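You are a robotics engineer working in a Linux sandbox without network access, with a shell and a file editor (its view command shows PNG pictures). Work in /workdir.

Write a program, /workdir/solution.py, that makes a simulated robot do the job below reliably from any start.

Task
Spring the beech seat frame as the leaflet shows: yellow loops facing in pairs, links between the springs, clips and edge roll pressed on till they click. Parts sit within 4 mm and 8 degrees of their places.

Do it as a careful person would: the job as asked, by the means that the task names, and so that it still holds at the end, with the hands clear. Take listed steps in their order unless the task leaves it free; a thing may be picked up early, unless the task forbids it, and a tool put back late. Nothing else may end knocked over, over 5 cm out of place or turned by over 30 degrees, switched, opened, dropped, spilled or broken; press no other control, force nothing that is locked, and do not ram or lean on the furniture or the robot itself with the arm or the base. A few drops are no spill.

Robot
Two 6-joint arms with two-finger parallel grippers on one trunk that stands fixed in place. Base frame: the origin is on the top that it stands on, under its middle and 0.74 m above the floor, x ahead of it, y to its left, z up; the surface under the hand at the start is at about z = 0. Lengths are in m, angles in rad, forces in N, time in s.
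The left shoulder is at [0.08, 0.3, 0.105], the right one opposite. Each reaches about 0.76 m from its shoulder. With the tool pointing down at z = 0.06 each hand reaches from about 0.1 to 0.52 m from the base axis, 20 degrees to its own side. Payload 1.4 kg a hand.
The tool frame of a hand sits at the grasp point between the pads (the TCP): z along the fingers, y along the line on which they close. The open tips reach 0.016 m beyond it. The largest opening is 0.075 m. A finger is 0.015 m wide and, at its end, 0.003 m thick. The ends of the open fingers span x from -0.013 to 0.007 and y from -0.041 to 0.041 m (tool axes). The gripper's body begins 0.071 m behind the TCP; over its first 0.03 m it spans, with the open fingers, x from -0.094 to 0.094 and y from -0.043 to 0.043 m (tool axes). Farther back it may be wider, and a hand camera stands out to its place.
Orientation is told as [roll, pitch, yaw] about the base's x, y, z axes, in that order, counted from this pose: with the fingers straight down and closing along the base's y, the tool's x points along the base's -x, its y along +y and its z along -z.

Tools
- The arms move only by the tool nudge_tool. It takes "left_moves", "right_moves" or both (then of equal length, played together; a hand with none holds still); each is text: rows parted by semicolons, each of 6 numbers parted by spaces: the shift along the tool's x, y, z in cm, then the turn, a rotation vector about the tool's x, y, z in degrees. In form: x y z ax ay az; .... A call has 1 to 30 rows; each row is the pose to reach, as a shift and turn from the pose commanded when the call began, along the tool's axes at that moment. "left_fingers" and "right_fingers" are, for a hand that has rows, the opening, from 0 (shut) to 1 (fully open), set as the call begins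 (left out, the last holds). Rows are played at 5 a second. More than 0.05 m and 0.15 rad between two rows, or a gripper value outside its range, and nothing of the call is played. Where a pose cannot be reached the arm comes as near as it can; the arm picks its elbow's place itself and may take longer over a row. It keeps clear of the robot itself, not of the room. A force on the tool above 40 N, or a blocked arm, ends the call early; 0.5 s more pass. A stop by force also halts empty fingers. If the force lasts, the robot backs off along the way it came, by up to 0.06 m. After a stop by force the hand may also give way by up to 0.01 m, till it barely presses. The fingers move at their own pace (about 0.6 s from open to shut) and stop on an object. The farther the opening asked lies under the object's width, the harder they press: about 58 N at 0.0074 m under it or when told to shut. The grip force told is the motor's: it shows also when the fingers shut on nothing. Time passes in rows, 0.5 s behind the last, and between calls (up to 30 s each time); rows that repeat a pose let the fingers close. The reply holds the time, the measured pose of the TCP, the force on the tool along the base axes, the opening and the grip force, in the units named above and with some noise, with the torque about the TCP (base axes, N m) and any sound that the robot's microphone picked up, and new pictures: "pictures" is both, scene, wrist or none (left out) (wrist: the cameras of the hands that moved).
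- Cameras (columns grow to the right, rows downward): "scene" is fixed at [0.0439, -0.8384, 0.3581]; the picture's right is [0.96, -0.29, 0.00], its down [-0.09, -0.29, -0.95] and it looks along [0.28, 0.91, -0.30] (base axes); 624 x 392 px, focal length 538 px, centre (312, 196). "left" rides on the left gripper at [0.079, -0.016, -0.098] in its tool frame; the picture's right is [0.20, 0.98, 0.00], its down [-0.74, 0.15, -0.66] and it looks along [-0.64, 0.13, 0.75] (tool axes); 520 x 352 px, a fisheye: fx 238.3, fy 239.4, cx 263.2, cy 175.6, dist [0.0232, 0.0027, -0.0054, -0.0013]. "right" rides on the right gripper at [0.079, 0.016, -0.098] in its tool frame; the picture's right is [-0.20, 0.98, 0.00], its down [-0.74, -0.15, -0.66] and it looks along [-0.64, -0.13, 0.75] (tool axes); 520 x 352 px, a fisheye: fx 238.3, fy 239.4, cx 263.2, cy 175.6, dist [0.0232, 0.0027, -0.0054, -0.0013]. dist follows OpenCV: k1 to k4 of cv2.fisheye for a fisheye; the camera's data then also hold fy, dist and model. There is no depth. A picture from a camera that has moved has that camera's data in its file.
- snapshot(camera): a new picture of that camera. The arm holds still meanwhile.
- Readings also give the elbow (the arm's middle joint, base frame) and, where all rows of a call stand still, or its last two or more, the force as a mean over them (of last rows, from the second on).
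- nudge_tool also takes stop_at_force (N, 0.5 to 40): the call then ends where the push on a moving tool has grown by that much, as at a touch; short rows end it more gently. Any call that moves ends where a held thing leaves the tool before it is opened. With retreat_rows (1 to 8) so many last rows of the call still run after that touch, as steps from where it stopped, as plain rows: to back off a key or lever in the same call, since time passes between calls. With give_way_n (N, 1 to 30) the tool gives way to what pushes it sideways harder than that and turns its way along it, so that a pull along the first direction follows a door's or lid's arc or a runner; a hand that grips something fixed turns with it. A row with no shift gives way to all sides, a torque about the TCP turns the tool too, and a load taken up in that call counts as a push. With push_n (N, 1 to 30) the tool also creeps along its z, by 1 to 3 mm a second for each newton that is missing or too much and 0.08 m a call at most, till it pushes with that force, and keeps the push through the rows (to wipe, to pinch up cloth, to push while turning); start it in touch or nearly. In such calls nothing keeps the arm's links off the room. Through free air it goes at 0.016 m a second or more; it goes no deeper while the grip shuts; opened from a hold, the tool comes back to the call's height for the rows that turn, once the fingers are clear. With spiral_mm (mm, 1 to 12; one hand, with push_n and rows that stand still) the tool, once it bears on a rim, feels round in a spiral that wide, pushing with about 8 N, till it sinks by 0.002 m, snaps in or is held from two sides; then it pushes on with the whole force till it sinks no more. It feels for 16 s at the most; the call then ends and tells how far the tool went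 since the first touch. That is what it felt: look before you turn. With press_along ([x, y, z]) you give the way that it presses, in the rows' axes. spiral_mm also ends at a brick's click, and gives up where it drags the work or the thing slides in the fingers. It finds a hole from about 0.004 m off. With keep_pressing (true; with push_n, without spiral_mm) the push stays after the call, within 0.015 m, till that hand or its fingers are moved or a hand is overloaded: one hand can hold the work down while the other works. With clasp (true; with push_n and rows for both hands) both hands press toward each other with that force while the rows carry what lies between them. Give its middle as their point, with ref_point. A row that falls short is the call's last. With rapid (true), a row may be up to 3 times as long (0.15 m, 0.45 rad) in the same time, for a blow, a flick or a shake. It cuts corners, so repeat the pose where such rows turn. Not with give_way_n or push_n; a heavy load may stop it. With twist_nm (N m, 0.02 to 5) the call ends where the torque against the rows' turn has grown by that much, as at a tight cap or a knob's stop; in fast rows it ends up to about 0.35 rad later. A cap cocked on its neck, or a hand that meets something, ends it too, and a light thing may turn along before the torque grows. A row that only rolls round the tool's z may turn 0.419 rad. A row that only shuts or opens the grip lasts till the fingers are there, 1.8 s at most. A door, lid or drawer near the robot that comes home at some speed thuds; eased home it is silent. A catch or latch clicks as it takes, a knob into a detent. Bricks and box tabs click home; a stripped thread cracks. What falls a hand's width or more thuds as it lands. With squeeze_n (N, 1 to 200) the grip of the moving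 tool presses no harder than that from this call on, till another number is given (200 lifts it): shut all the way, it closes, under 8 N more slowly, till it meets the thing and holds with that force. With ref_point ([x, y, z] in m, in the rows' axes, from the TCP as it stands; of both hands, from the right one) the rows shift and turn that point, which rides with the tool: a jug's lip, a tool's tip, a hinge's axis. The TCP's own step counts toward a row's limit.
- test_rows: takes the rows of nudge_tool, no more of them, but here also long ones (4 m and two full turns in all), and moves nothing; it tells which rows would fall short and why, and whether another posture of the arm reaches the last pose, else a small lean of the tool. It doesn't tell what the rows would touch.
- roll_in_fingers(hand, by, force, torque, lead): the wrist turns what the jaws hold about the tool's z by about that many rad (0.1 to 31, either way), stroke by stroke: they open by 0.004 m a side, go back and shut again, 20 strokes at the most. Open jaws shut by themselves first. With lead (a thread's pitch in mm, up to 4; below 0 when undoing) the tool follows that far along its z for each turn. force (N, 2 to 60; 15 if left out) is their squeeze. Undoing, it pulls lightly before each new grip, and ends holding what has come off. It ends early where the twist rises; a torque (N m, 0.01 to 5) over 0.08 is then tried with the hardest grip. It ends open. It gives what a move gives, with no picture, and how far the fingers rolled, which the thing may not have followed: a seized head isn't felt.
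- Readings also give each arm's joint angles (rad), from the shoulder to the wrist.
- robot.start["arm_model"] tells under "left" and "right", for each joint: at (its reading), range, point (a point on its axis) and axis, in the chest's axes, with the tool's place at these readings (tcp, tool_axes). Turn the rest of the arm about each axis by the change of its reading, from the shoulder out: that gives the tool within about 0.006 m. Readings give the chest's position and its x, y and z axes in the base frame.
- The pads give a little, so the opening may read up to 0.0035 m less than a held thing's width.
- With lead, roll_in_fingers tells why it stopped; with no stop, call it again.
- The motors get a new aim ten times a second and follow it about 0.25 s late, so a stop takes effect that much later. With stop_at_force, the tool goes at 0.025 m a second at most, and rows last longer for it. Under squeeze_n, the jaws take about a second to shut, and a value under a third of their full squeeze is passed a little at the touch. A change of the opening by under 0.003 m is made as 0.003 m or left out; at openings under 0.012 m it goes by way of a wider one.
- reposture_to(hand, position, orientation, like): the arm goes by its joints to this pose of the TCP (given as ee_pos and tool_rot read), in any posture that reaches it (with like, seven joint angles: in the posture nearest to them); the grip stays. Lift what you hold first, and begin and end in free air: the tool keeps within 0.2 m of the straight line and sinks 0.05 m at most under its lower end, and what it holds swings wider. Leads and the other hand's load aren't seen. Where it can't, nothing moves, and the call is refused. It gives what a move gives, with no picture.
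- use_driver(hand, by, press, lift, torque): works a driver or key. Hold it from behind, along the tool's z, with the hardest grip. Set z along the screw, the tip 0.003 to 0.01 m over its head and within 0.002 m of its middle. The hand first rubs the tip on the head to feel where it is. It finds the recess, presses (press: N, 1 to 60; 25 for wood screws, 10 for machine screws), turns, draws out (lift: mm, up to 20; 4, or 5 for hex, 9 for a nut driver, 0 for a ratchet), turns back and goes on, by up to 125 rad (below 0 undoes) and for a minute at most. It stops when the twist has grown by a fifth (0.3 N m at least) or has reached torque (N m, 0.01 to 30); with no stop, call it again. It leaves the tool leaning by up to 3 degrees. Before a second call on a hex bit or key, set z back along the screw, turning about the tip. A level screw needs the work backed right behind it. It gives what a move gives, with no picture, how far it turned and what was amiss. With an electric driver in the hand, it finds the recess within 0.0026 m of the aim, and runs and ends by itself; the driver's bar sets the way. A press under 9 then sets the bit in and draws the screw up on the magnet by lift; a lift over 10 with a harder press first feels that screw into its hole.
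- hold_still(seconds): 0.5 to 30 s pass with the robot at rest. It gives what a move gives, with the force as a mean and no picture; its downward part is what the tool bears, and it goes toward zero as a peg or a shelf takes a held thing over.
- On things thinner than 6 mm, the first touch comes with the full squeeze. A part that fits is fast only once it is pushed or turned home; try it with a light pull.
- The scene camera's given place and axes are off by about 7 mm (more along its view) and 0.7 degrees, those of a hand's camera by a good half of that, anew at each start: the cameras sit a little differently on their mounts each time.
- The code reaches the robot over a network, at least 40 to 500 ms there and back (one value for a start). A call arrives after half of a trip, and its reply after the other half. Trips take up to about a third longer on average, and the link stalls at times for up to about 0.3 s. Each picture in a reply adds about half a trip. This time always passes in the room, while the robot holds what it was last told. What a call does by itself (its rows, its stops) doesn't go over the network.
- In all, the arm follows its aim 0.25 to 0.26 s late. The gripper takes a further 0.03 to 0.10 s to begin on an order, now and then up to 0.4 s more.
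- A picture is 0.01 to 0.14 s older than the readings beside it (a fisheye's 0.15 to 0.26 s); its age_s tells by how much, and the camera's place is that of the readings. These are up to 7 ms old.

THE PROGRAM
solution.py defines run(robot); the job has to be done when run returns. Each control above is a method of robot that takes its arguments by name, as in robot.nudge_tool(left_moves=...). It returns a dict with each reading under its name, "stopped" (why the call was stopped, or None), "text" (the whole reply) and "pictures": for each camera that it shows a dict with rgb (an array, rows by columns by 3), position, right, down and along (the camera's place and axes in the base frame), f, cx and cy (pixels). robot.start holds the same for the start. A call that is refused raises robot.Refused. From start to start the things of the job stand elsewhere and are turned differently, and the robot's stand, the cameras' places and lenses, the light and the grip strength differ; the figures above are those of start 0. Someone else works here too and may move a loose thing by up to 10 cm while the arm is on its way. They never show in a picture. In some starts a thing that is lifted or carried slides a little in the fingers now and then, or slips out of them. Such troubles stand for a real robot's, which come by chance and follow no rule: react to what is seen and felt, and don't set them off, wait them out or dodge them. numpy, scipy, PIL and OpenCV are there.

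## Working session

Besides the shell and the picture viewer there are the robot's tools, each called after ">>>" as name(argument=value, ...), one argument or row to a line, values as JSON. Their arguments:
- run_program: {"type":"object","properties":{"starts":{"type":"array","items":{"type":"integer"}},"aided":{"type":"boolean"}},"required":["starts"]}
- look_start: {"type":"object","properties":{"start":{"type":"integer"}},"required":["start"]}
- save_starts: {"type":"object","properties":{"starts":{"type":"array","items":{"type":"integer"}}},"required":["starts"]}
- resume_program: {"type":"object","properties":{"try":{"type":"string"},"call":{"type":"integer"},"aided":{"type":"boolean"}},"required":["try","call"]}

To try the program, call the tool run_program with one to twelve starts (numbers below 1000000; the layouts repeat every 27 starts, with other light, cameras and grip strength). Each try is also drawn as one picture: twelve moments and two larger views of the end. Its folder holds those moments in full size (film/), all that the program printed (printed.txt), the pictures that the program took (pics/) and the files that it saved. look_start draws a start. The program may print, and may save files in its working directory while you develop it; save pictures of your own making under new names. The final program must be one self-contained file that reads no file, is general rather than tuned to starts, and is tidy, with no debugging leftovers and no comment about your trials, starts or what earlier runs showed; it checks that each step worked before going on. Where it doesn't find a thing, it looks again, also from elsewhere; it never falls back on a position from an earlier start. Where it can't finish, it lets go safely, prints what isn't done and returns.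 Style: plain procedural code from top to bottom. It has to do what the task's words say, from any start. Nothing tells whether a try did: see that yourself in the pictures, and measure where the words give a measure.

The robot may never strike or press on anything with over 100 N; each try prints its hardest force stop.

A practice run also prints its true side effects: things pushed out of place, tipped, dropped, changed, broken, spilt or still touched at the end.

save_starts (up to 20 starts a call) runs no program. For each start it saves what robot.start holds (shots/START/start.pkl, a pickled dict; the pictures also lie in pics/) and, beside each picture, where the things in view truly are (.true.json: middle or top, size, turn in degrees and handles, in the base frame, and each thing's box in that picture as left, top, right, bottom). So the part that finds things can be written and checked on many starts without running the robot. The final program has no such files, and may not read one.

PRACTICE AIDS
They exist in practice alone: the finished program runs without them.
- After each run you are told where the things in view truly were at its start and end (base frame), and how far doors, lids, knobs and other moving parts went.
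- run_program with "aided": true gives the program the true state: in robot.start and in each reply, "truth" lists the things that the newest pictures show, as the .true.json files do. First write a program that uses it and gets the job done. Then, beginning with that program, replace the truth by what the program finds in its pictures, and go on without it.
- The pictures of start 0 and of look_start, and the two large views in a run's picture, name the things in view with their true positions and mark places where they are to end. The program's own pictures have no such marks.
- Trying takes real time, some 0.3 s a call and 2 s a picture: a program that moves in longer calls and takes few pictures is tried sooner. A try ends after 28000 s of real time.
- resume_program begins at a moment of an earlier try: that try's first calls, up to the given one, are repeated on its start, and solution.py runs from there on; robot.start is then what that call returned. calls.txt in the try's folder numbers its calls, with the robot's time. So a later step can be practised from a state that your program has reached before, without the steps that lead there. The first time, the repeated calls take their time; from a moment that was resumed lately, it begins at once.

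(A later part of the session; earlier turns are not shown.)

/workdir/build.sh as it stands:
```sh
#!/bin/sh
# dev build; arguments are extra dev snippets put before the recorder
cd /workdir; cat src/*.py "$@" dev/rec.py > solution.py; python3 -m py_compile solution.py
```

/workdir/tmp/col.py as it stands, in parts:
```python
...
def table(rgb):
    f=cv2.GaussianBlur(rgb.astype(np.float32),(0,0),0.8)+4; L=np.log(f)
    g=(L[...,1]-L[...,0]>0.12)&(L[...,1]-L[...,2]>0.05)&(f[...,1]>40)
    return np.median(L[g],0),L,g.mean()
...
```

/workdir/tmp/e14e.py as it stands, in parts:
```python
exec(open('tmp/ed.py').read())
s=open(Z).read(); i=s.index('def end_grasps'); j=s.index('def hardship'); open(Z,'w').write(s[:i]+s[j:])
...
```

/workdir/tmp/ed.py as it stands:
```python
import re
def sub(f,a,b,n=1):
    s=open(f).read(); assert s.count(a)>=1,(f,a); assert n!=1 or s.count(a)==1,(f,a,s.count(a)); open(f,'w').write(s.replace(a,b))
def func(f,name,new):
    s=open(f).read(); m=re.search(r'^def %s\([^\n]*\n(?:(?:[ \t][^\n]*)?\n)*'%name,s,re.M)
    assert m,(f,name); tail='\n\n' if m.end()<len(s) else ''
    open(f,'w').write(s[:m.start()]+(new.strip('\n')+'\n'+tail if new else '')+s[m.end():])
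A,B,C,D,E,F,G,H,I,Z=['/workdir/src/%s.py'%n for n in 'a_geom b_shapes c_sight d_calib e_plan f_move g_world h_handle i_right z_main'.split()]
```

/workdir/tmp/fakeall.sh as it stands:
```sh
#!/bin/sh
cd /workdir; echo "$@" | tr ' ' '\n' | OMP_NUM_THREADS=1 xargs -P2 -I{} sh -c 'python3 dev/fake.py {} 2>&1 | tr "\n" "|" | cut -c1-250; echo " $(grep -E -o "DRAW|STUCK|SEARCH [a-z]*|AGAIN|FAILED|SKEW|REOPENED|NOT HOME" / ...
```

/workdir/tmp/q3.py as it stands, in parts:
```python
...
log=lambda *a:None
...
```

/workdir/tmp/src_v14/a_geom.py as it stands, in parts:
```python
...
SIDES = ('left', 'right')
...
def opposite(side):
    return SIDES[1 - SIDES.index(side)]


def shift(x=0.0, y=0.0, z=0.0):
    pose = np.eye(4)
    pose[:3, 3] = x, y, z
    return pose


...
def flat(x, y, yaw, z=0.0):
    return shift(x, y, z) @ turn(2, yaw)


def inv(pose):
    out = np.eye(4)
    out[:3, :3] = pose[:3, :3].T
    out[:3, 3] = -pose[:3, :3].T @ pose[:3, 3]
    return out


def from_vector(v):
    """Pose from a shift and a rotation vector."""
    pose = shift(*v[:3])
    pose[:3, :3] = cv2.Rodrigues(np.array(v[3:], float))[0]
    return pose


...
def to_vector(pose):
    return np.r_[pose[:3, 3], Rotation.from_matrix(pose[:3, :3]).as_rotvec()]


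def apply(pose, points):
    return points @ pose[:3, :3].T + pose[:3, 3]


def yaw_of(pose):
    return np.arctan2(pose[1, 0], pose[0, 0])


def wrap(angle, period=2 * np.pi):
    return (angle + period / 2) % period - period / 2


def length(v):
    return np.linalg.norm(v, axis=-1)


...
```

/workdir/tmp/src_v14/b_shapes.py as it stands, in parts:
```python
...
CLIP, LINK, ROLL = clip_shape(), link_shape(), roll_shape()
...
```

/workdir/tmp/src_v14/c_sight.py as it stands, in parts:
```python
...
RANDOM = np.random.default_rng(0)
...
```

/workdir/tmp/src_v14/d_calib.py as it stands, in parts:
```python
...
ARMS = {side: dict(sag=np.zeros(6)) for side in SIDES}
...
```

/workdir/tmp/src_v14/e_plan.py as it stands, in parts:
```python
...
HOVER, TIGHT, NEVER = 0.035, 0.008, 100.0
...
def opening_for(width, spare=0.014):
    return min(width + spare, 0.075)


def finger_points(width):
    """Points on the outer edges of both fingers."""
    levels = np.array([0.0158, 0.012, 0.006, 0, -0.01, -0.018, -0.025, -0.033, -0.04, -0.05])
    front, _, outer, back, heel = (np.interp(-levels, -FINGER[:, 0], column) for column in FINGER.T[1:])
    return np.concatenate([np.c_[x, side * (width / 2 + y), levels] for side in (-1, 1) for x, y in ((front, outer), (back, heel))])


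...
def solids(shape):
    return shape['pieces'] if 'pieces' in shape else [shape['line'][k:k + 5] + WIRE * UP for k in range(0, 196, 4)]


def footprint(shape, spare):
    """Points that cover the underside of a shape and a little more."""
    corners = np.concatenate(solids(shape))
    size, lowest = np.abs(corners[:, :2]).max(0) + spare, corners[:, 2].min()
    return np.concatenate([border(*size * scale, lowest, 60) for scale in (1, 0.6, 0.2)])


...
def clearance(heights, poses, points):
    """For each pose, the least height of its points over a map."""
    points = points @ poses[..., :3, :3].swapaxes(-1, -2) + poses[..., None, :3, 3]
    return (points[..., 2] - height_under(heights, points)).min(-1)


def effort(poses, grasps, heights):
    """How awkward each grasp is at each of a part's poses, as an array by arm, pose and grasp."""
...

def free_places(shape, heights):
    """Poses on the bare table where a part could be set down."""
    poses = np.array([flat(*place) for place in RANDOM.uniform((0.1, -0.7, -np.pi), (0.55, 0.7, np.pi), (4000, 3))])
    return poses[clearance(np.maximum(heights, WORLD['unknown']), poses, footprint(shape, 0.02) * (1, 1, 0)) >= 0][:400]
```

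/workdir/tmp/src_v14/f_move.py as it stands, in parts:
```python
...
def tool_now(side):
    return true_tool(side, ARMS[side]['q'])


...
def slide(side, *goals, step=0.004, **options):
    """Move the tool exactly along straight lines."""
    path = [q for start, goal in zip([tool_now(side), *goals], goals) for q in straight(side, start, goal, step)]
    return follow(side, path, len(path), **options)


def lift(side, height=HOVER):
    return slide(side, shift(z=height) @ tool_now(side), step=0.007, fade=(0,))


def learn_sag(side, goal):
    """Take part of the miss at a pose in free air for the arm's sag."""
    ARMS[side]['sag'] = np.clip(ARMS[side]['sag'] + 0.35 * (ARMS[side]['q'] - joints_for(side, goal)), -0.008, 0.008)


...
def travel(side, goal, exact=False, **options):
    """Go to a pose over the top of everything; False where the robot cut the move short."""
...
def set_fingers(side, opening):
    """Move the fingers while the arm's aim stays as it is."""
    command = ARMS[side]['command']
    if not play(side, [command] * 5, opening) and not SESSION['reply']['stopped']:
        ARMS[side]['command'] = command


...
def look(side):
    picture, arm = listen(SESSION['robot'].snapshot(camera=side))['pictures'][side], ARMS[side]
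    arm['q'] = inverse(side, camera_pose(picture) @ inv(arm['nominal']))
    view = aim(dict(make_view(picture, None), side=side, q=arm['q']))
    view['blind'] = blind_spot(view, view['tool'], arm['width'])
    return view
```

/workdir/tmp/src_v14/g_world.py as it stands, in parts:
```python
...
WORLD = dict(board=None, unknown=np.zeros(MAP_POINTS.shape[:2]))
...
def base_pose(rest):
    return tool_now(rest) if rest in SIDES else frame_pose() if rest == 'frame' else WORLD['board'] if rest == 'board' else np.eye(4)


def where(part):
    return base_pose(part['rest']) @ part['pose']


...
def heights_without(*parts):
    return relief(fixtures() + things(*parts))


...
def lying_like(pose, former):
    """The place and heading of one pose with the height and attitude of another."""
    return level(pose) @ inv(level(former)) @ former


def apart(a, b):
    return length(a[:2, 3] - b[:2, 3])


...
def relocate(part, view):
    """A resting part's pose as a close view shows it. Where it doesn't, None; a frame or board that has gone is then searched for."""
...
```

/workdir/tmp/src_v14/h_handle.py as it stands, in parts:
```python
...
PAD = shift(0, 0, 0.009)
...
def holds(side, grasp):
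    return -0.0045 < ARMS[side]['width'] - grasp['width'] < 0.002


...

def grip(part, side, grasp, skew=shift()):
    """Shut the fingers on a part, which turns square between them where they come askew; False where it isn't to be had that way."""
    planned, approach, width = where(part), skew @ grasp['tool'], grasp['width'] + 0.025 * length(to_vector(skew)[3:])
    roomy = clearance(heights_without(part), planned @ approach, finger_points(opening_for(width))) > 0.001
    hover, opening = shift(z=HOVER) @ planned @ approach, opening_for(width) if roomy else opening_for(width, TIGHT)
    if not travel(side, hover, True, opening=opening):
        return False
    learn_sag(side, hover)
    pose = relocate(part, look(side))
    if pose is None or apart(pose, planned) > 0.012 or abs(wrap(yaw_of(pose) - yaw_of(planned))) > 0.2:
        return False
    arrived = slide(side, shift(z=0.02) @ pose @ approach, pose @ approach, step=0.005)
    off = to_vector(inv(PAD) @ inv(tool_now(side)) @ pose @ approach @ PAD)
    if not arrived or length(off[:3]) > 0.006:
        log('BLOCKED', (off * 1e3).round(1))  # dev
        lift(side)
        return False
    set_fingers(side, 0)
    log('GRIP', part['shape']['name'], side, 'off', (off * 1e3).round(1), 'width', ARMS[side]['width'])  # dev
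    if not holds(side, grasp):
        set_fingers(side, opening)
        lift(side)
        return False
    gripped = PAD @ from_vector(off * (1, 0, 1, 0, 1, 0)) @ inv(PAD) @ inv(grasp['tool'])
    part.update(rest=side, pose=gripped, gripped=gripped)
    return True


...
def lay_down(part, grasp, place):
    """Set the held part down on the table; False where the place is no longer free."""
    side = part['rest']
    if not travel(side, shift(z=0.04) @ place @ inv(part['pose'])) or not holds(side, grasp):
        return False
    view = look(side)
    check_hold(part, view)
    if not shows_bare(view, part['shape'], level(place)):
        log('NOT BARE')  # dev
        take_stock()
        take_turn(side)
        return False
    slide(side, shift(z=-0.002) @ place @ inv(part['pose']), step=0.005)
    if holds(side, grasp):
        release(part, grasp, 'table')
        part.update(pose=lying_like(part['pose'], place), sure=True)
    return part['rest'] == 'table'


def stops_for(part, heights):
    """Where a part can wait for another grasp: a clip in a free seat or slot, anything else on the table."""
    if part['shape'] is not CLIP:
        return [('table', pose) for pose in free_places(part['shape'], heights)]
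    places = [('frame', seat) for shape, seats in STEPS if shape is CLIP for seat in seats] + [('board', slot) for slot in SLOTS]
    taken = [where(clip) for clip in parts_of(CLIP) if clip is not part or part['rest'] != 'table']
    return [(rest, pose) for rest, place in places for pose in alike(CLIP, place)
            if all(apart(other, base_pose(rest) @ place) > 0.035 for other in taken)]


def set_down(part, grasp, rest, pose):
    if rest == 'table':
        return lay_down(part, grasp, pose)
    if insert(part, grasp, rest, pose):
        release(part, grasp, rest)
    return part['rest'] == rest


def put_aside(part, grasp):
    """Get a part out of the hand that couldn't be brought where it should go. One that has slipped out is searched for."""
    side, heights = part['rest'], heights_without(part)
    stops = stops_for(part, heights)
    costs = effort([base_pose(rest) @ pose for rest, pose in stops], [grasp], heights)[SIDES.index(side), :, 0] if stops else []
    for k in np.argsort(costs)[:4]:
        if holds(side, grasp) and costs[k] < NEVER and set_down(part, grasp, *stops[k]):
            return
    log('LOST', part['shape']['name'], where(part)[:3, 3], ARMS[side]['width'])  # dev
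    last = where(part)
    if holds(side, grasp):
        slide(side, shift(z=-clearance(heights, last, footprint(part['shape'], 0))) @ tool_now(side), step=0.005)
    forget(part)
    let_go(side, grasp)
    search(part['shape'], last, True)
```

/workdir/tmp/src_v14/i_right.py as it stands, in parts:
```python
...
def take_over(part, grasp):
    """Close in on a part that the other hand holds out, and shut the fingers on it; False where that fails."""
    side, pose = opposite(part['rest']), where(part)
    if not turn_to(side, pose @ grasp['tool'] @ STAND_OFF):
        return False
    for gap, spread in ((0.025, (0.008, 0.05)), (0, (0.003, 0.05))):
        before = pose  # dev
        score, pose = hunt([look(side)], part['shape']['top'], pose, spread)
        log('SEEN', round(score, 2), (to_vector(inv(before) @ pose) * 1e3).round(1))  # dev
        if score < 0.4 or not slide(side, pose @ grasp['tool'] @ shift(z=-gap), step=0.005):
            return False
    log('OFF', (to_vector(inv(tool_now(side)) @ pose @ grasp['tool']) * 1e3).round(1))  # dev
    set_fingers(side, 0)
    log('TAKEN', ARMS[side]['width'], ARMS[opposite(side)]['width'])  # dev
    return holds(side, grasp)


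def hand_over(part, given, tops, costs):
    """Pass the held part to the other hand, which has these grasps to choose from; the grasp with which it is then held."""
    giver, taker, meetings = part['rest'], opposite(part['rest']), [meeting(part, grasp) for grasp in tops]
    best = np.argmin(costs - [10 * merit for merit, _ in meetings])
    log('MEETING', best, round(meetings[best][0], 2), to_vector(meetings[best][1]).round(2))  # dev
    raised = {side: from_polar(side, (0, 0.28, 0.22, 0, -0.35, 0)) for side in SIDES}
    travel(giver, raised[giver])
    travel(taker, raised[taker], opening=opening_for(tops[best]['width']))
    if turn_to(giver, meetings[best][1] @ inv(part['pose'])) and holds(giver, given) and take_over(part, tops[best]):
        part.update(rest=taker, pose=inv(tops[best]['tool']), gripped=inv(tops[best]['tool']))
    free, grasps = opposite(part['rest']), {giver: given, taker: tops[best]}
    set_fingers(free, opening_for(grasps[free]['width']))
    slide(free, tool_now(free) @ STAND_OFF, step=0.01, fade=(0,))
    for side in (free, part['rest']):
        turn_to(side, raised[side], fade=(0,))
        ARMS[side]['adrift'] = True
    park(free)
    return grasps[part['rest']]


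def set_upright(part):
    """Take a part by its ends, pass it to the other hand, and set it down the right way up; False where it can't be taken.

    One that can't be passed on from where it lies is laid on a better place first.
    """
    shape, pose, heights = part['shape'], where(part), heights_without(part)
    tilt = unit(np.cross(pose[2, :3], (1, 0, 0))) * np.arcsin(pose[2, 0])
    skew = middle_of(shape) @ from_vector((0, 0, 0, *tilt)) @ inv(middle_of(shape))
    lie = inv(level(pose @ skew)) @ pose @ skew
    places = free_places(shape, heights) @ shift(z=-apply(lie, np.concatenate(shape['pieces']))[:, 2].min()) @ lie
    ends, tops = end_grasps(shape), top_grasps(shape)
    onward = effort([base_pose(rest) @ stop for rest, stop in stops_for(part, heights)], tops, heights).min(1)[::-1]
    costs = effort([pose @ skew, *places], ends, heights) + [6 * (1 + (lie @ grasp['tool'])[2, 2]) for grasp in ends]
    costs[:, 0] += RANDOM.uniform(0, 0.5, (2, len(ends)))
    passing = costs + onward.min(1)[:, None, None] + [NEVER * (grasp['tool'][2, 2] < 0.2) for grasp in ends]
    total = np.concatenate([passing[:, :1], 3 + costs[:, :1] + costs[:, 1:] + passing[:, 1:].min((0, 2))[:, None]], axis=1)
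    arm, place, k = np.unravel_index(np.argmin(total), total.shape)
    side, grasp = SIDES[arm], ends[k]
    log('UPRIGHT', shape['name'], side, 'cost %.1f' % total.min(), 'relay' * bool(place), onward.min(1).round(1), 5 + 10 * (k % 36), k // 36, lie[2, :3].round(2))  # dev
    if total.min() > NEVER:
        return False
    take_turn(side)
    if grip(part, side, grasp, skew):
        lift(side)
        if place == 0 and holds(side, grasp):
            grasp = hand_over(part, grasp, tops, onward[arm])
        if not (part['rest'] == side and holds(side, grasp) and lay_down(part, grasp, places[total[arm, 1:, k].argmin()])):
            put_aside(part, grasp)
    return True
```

```bash
cd /workdir && cat > tmp/e1.py <<'EOF'
exec(open('tmp/ed.py').read())
sub(H,'''def grip(part, side, grasp, skew=shift()):''','''def shortfall(side, goal):
    """The shift and turn by which the pads have missed a goal."""
    return to_vector(inv(tool_now(side) @ PAD) @ goal @ PAD)


def shut_on(part, side, grasp, goal):
    """Shut the fingers at a goal on a part, and note how it sits between them; False where they don't hold it."""
    gripped = PAD @ from_vector(shortfall(side, goal) * (1, 0, 1, 0, 1, 0)) @ inv(PAD) @ inv(grasp['tool'])
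    off = shortfall(side, goal)  # dev
    set_fingers(side, 0)
    log('GRIP', part['shape']['name'], side, 'off', (off * 1e3).round(1), 'width', ARMS[side]['width'])  # dev
    if holds(side, grasp):
        part.update(rest=side, pose=gripped, gripped=gripped)
    return part['rest'] == side


def grip(part, side, grasp, skew=shift()):''')
func(H,'grip','''def grip(part, side, grasp, skew=shift()):
    """Take hold of a part, which turns square between the fingers where they come askew; False where it isn't to be had that way."""
    planned, approach, width = where(part), skew @ grasp['tool'], grasp['width'] + 0.025 * length(to_vector(skew)[3:])
    roomy = clearance(heights_without(part), planned @ approach, finger_points(opening_for(width))) > 0.001
    hover, opening = shift(z=HOVER) @ planned @ approach, opening_for(width) if roomy else opening_for(width, TIGHT)
    if not travel(side, hover, True, opening=opening):
        return False
    learn_sag(side, hover)
    pose = relocate(part, look(side))
    if pose is None or apart(pose, planned) > 0.012 or abs(wrap(yaw_of(pose) - yaw_of(planned))) > 0.2:
        return False
    goal = pose @ approach
    if slide(side, shift(z=0.02) @ goal, goal, step=0.005) and length(shortfall(side, goal)[:3]) <= 0.006:
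        if shut_on(part, side, grasp, goal):
            return True
        set_fingers(side, opening)
    log('BLOCKED', (shortfall(side, goal) * 1e3).round(1))  # dev
    lift(side)
    return False
''')
sub(I,'''        if score < 0.4 or''','''        if score < 0.5 or''')
sub(I,'''    log('OFF', (to_vector(inv(tool_now(side)) @ pose @ grasp['tool']) * 1e3).round(1))  # dev
    set_fingers(side, 0)
    log('TAKEN', ARMS[side]['width'], ARMS[opposite(side)]['width'])  # dev
    return holds(side, grasp)
''','''    return shut_on(part, side, grasp, pose @ grasp['tool'])
''')
sub(I,'''holds(giver, given) and take_over(part, tops[best]):
        part.update(rest=taker, pose=inv(tops[best]['tool']), gripped=inv(tops[best]['tool']))
''','''holds(giver, given):
        take_over(part, tops[best])
''')
sub(I,'''    places = free_places(shape, heights) @ shift(z=-apply(lie, np.concatenate(shape['pieces']))[:, 2].min()) @ lie
''','''    places = free_places(shape, heights, lie)
''')
func(E,'free_places','''def free_places(shape, heights, lie=shift()):
    """Poses on the bare table where a part could be set down in a given attitude."""
    poses = np.array([flat(*place) for place in RANDOM.uniform((0.1, -0.7, -np.pi), (0.55, 0.7, np.pi), (4000, 3))])
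    poses = poses[clearance(np.maximum(heights, WORLD['unknown']), poses, footprint(shape, 0.02) * (1, 1, 0)) >= 0][:400]
    return poses @ shift(z=max(0, -apply(lie, np.concatenate(solids(shape)))[:, 2].min())) @ lie
''')
sub(H,'''def stops_for(part, heights):
    """Where a part can wait for another grasp: a clip in a free seat or slot, anything else on the table."""
    if part['shape'] is not CLIP:
''','''def stops_for(part, heights, on_table=False):
    """Where a part can wait for another grasp: a clip in a free seat or slot for choice, anything else on the table."""
    if on_table or part['shape'] is not CLIP:
''')
sub(H,'''    stops = stops_for(part, heights)
    costs = effort([base_pose(rest) @ pose for rest, pose in stops], [grasp], heights)[SIDES.index(side), :, 0] if stops else []
    for k in np.argsort(costs)[:4]:
        if holds(side, grasp) and costs[k] < NEVER and set_down(part, grasp, *stops[k]):
            return
''','''    for stops in filter(None, (stops_for(part, heights, on_table) for on_table in (False, True))):
        costs = effort([base_pose(rest) @ pose for rest, pose in stops], [grasp], heights)[SIDES.index(side), :, 0]
        for k in np.argsort(costs)[:2]:
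            if holds(side, grasp) and costs[k] < NEVER and set_down(part, grasp, *stops[k]):
                return
''')
sub(H,'''        part.update(pose=lying_like(part['pose'], place), sure=True)
''','''        part.update(pose=lying_like(part['pose'], place), sure=True, fallen=part['fallen'] or part['shape'] is CLIP)
''')
EOF
python3 tmp/e1.py && ./build.sh && sed -n 60,140p dev/fake.py && time sh tmp/fakeall.sh 0 6
```

```text
        y,e=s.seat(p)
        if e<0.003: p.update(on='frame',pin=None,pose=y if p.get('home') or not p['shape']['clicks'] else shift(z=.002)@y)
        else:
            if not fall and at(p)[2,3]>0.006: print('DROPPED',p['shape']['name'],at(p)[:3,3])
            p.update(pose=level(at(p)),on='table')
    def nudge_tool(s,**k):
        heard=stopped=None
        for h in SIDES:
            if h+'_moves' not in k: continue
            held=next((p for p in P if p['on']==h),None); o=k.get(h+'_fingers')
            if o is not None:
                assert 0<=o<=1
                if held and o*.075>s.w[h]: s.free(held); held=None
                if not held:
                    old,s.w[h]=s.w[h],o*.075; s.fr=None; t=apply(inv(W['frame'])@W[h],np.array([0,0,.012]))
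                    if o==0 and abs(abs(t[0])-.146)<.006 and abs(t[1])<.1 and t[2]<.028: s.fr=(h,inv(W[h])@W['frame']); s.w[h]=.027
                    for p in P:
                        X=inv(W[h]@shift(0,0,.009))@at(p)
                        for G,w,_ in p['shape']['grips']:
                            mid=apply(X@G,np.array([0,0,p['shape']['tips']+.004]))
                            if o==0 and abs(mid[0])<.012 and abs(mid[2])<.012 and abs(mid[1])<(old-w)/2 and abs((X@G)[1,1])>.9 and not held:
                                pin=s.seat(p)[0] if p['on']=='frame' and p['shape']['clicks'] else None; Y=at(p); a=wrap(np.arctan2(W[h][1,1],W[h][0,1])-np.arctan2((Y@G)[1,1],(Y@G)[0,1]),np.pi); p.update(on='table',pose=Y@G@turn(2,a)@inv(G))
                                held=p; p.update(pose=shift(0,-mid[1],0)@inv(W[h])@at(p),on=h,pin=pin); s.w[h]=w-.001; s.picks+=1; s.since=0
            rows=np.array([r.split() for r in k[h+'_moves'].split(';')],float)/np.repeat([100,180/np.pi],3); assert len(rows)<=30
            Q=[np.eye(4)]+[from_vector(v) for v in rows]; c0=s.cmd[h]; s.t+=.2*len(rows)+.7
            for a,b in zip(Q,Q[1:]):
                v=to_vector(inv(a)@b); assert length(v[:3])<=0.05 and length(v[3:])<=0.15,v
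                W[h]=s.cmd[h]=c0@b
                if getattr(s,'fr',None) and s.fr[0]==h: W['frame']=level(W[h]@s.fr[1])
                if _margin(inverse(h,W[h]))<-0.19: print('LIMIT',h,s.n,inverse(h,W[h]))
                if held and len(rows)>8:
                    if not hasattr(s,'H') or s.H[0]!=(s.picks,): s.H=((s.picks,),relief([(FRAME,W['frame']),(BOARD,W['board'])]+[(p['shape'],at(p)) for p in P if p is not held]))
                    c=clearance(s.H[1],at(held),footprint(held['shape'],0)); v2=to_vector(inv(c0@a)@W[h]); mv=length((c0@a)[:2,3]-W[h][:2,3])
                    if c<0 and mv>0.015: print('SCRAPE',held['shape']['name'],s.n,round(c,3),W[h][:3,3].round(2))
                if held:
                    y,e=s.seat(held)
                    if held.get('pin') is not None:
                        if at(held)[2,3]<held['pin'][2,3]+0.014: y=held['pin']
                        else: held['pin']=None; heard='pop' if held.get('home') else heard; held['home']=False
                    if y is not None and (at(held)[2,3]<y[2,3]-0.003 or held.get('pin') is not None):
                        if at(held)[2,3]<y[2,3]-.012 and not held.get('home') and held['shape']['clicks']: held['home']=True; heard='snap'
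                        held['pin']=y; W[h]=(W['frame']@y)@inv(held['pose'])
                    for e in EV:
                        if e[0] in('drop','slip') and int(e[1])==s.picks and W[h][2,3]>0.1:
                            EV.remove(e); print('event',e,held['shape']['name'])
                            if e[0]=='slip': held['pose']=PAD@from_vector([.002,0,.003,0,.1,0])@inv(PAD)@held['pose']
                            else: s.free(held,True); held=None; s.w[h]=0; stopped='lost'; break
                    if stopped: break
                for p in P:
                    if not held and p['on']=='frame' and p['shape']['clicks'] and not p.get('home') and s.w[h]<.01:
                        tip=apply(inv(at(p))@W[h],np.array([0,0,.016]))
                        if abs(tip[1])<.01 and abs(tip[0])<np.concatenate(p['shape']['pieces'])[:,0].max() and tip[2]<0: p.update(home=True,pose=shift(z=-.004)@p['pose']); heard='snap'
            for e in EV:
                if e[0]=='pop' and int(e[1])<=s.picks and not held:
                    EV.remove(e); p=[p for p in P if p.get('home')][int(e[2])]; p.update(home=False,pose=shift(z=.002)@p['pose']); heard='pop'; print('event',e)
                if e[0]=='move' and int(e[2])<=s.picks and not held and W[h][2,3]>0.1:
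                    EV.remove(e); print('event',e); D=flat(*np.array(e[3:6],float))
                    if e[1] in W: W[e[1]]=shift(*D[:3,3])@W[e[1]]@turn(2,yaw_of(D))
                    else:
                        p=[p for p in P if p['shape']['name'].endswith(e[1]) and p['on']=='table'][-1]; p['pose']=shift(*D[:3,3])@p['pose']@turn(2,yaw_of(D))
        return s.reply(heard,stopped)
t=time.time(); r=R(); g['run'](r)
ok=sum(p['on']=='frame' and (p.get('home') or not p['shape']['clicks']) for p in P)
print('layout',lay,'in place',ok,'of 17; picks',r.picks,'calls',r.n,'pics',r.pics,'sim %.0f s, cpu %.0f s'%(r.t,time.time()-t))
layout 0 in place 17 of 17; picks 18 calls 357 pics 90 sim 829 s, cpu 51 s|	 
layout 6 in place 17 of 17; picks 20 calls 401 pics 98 sim 938 s, cpu 60 s|	  1 DRAW,
real	1m1.182s
user	1m49.970s
sys	0m0.491s
```

```bash
cd /workdir && cp -r src tmp/src_v15
```

```text
(no output)
```

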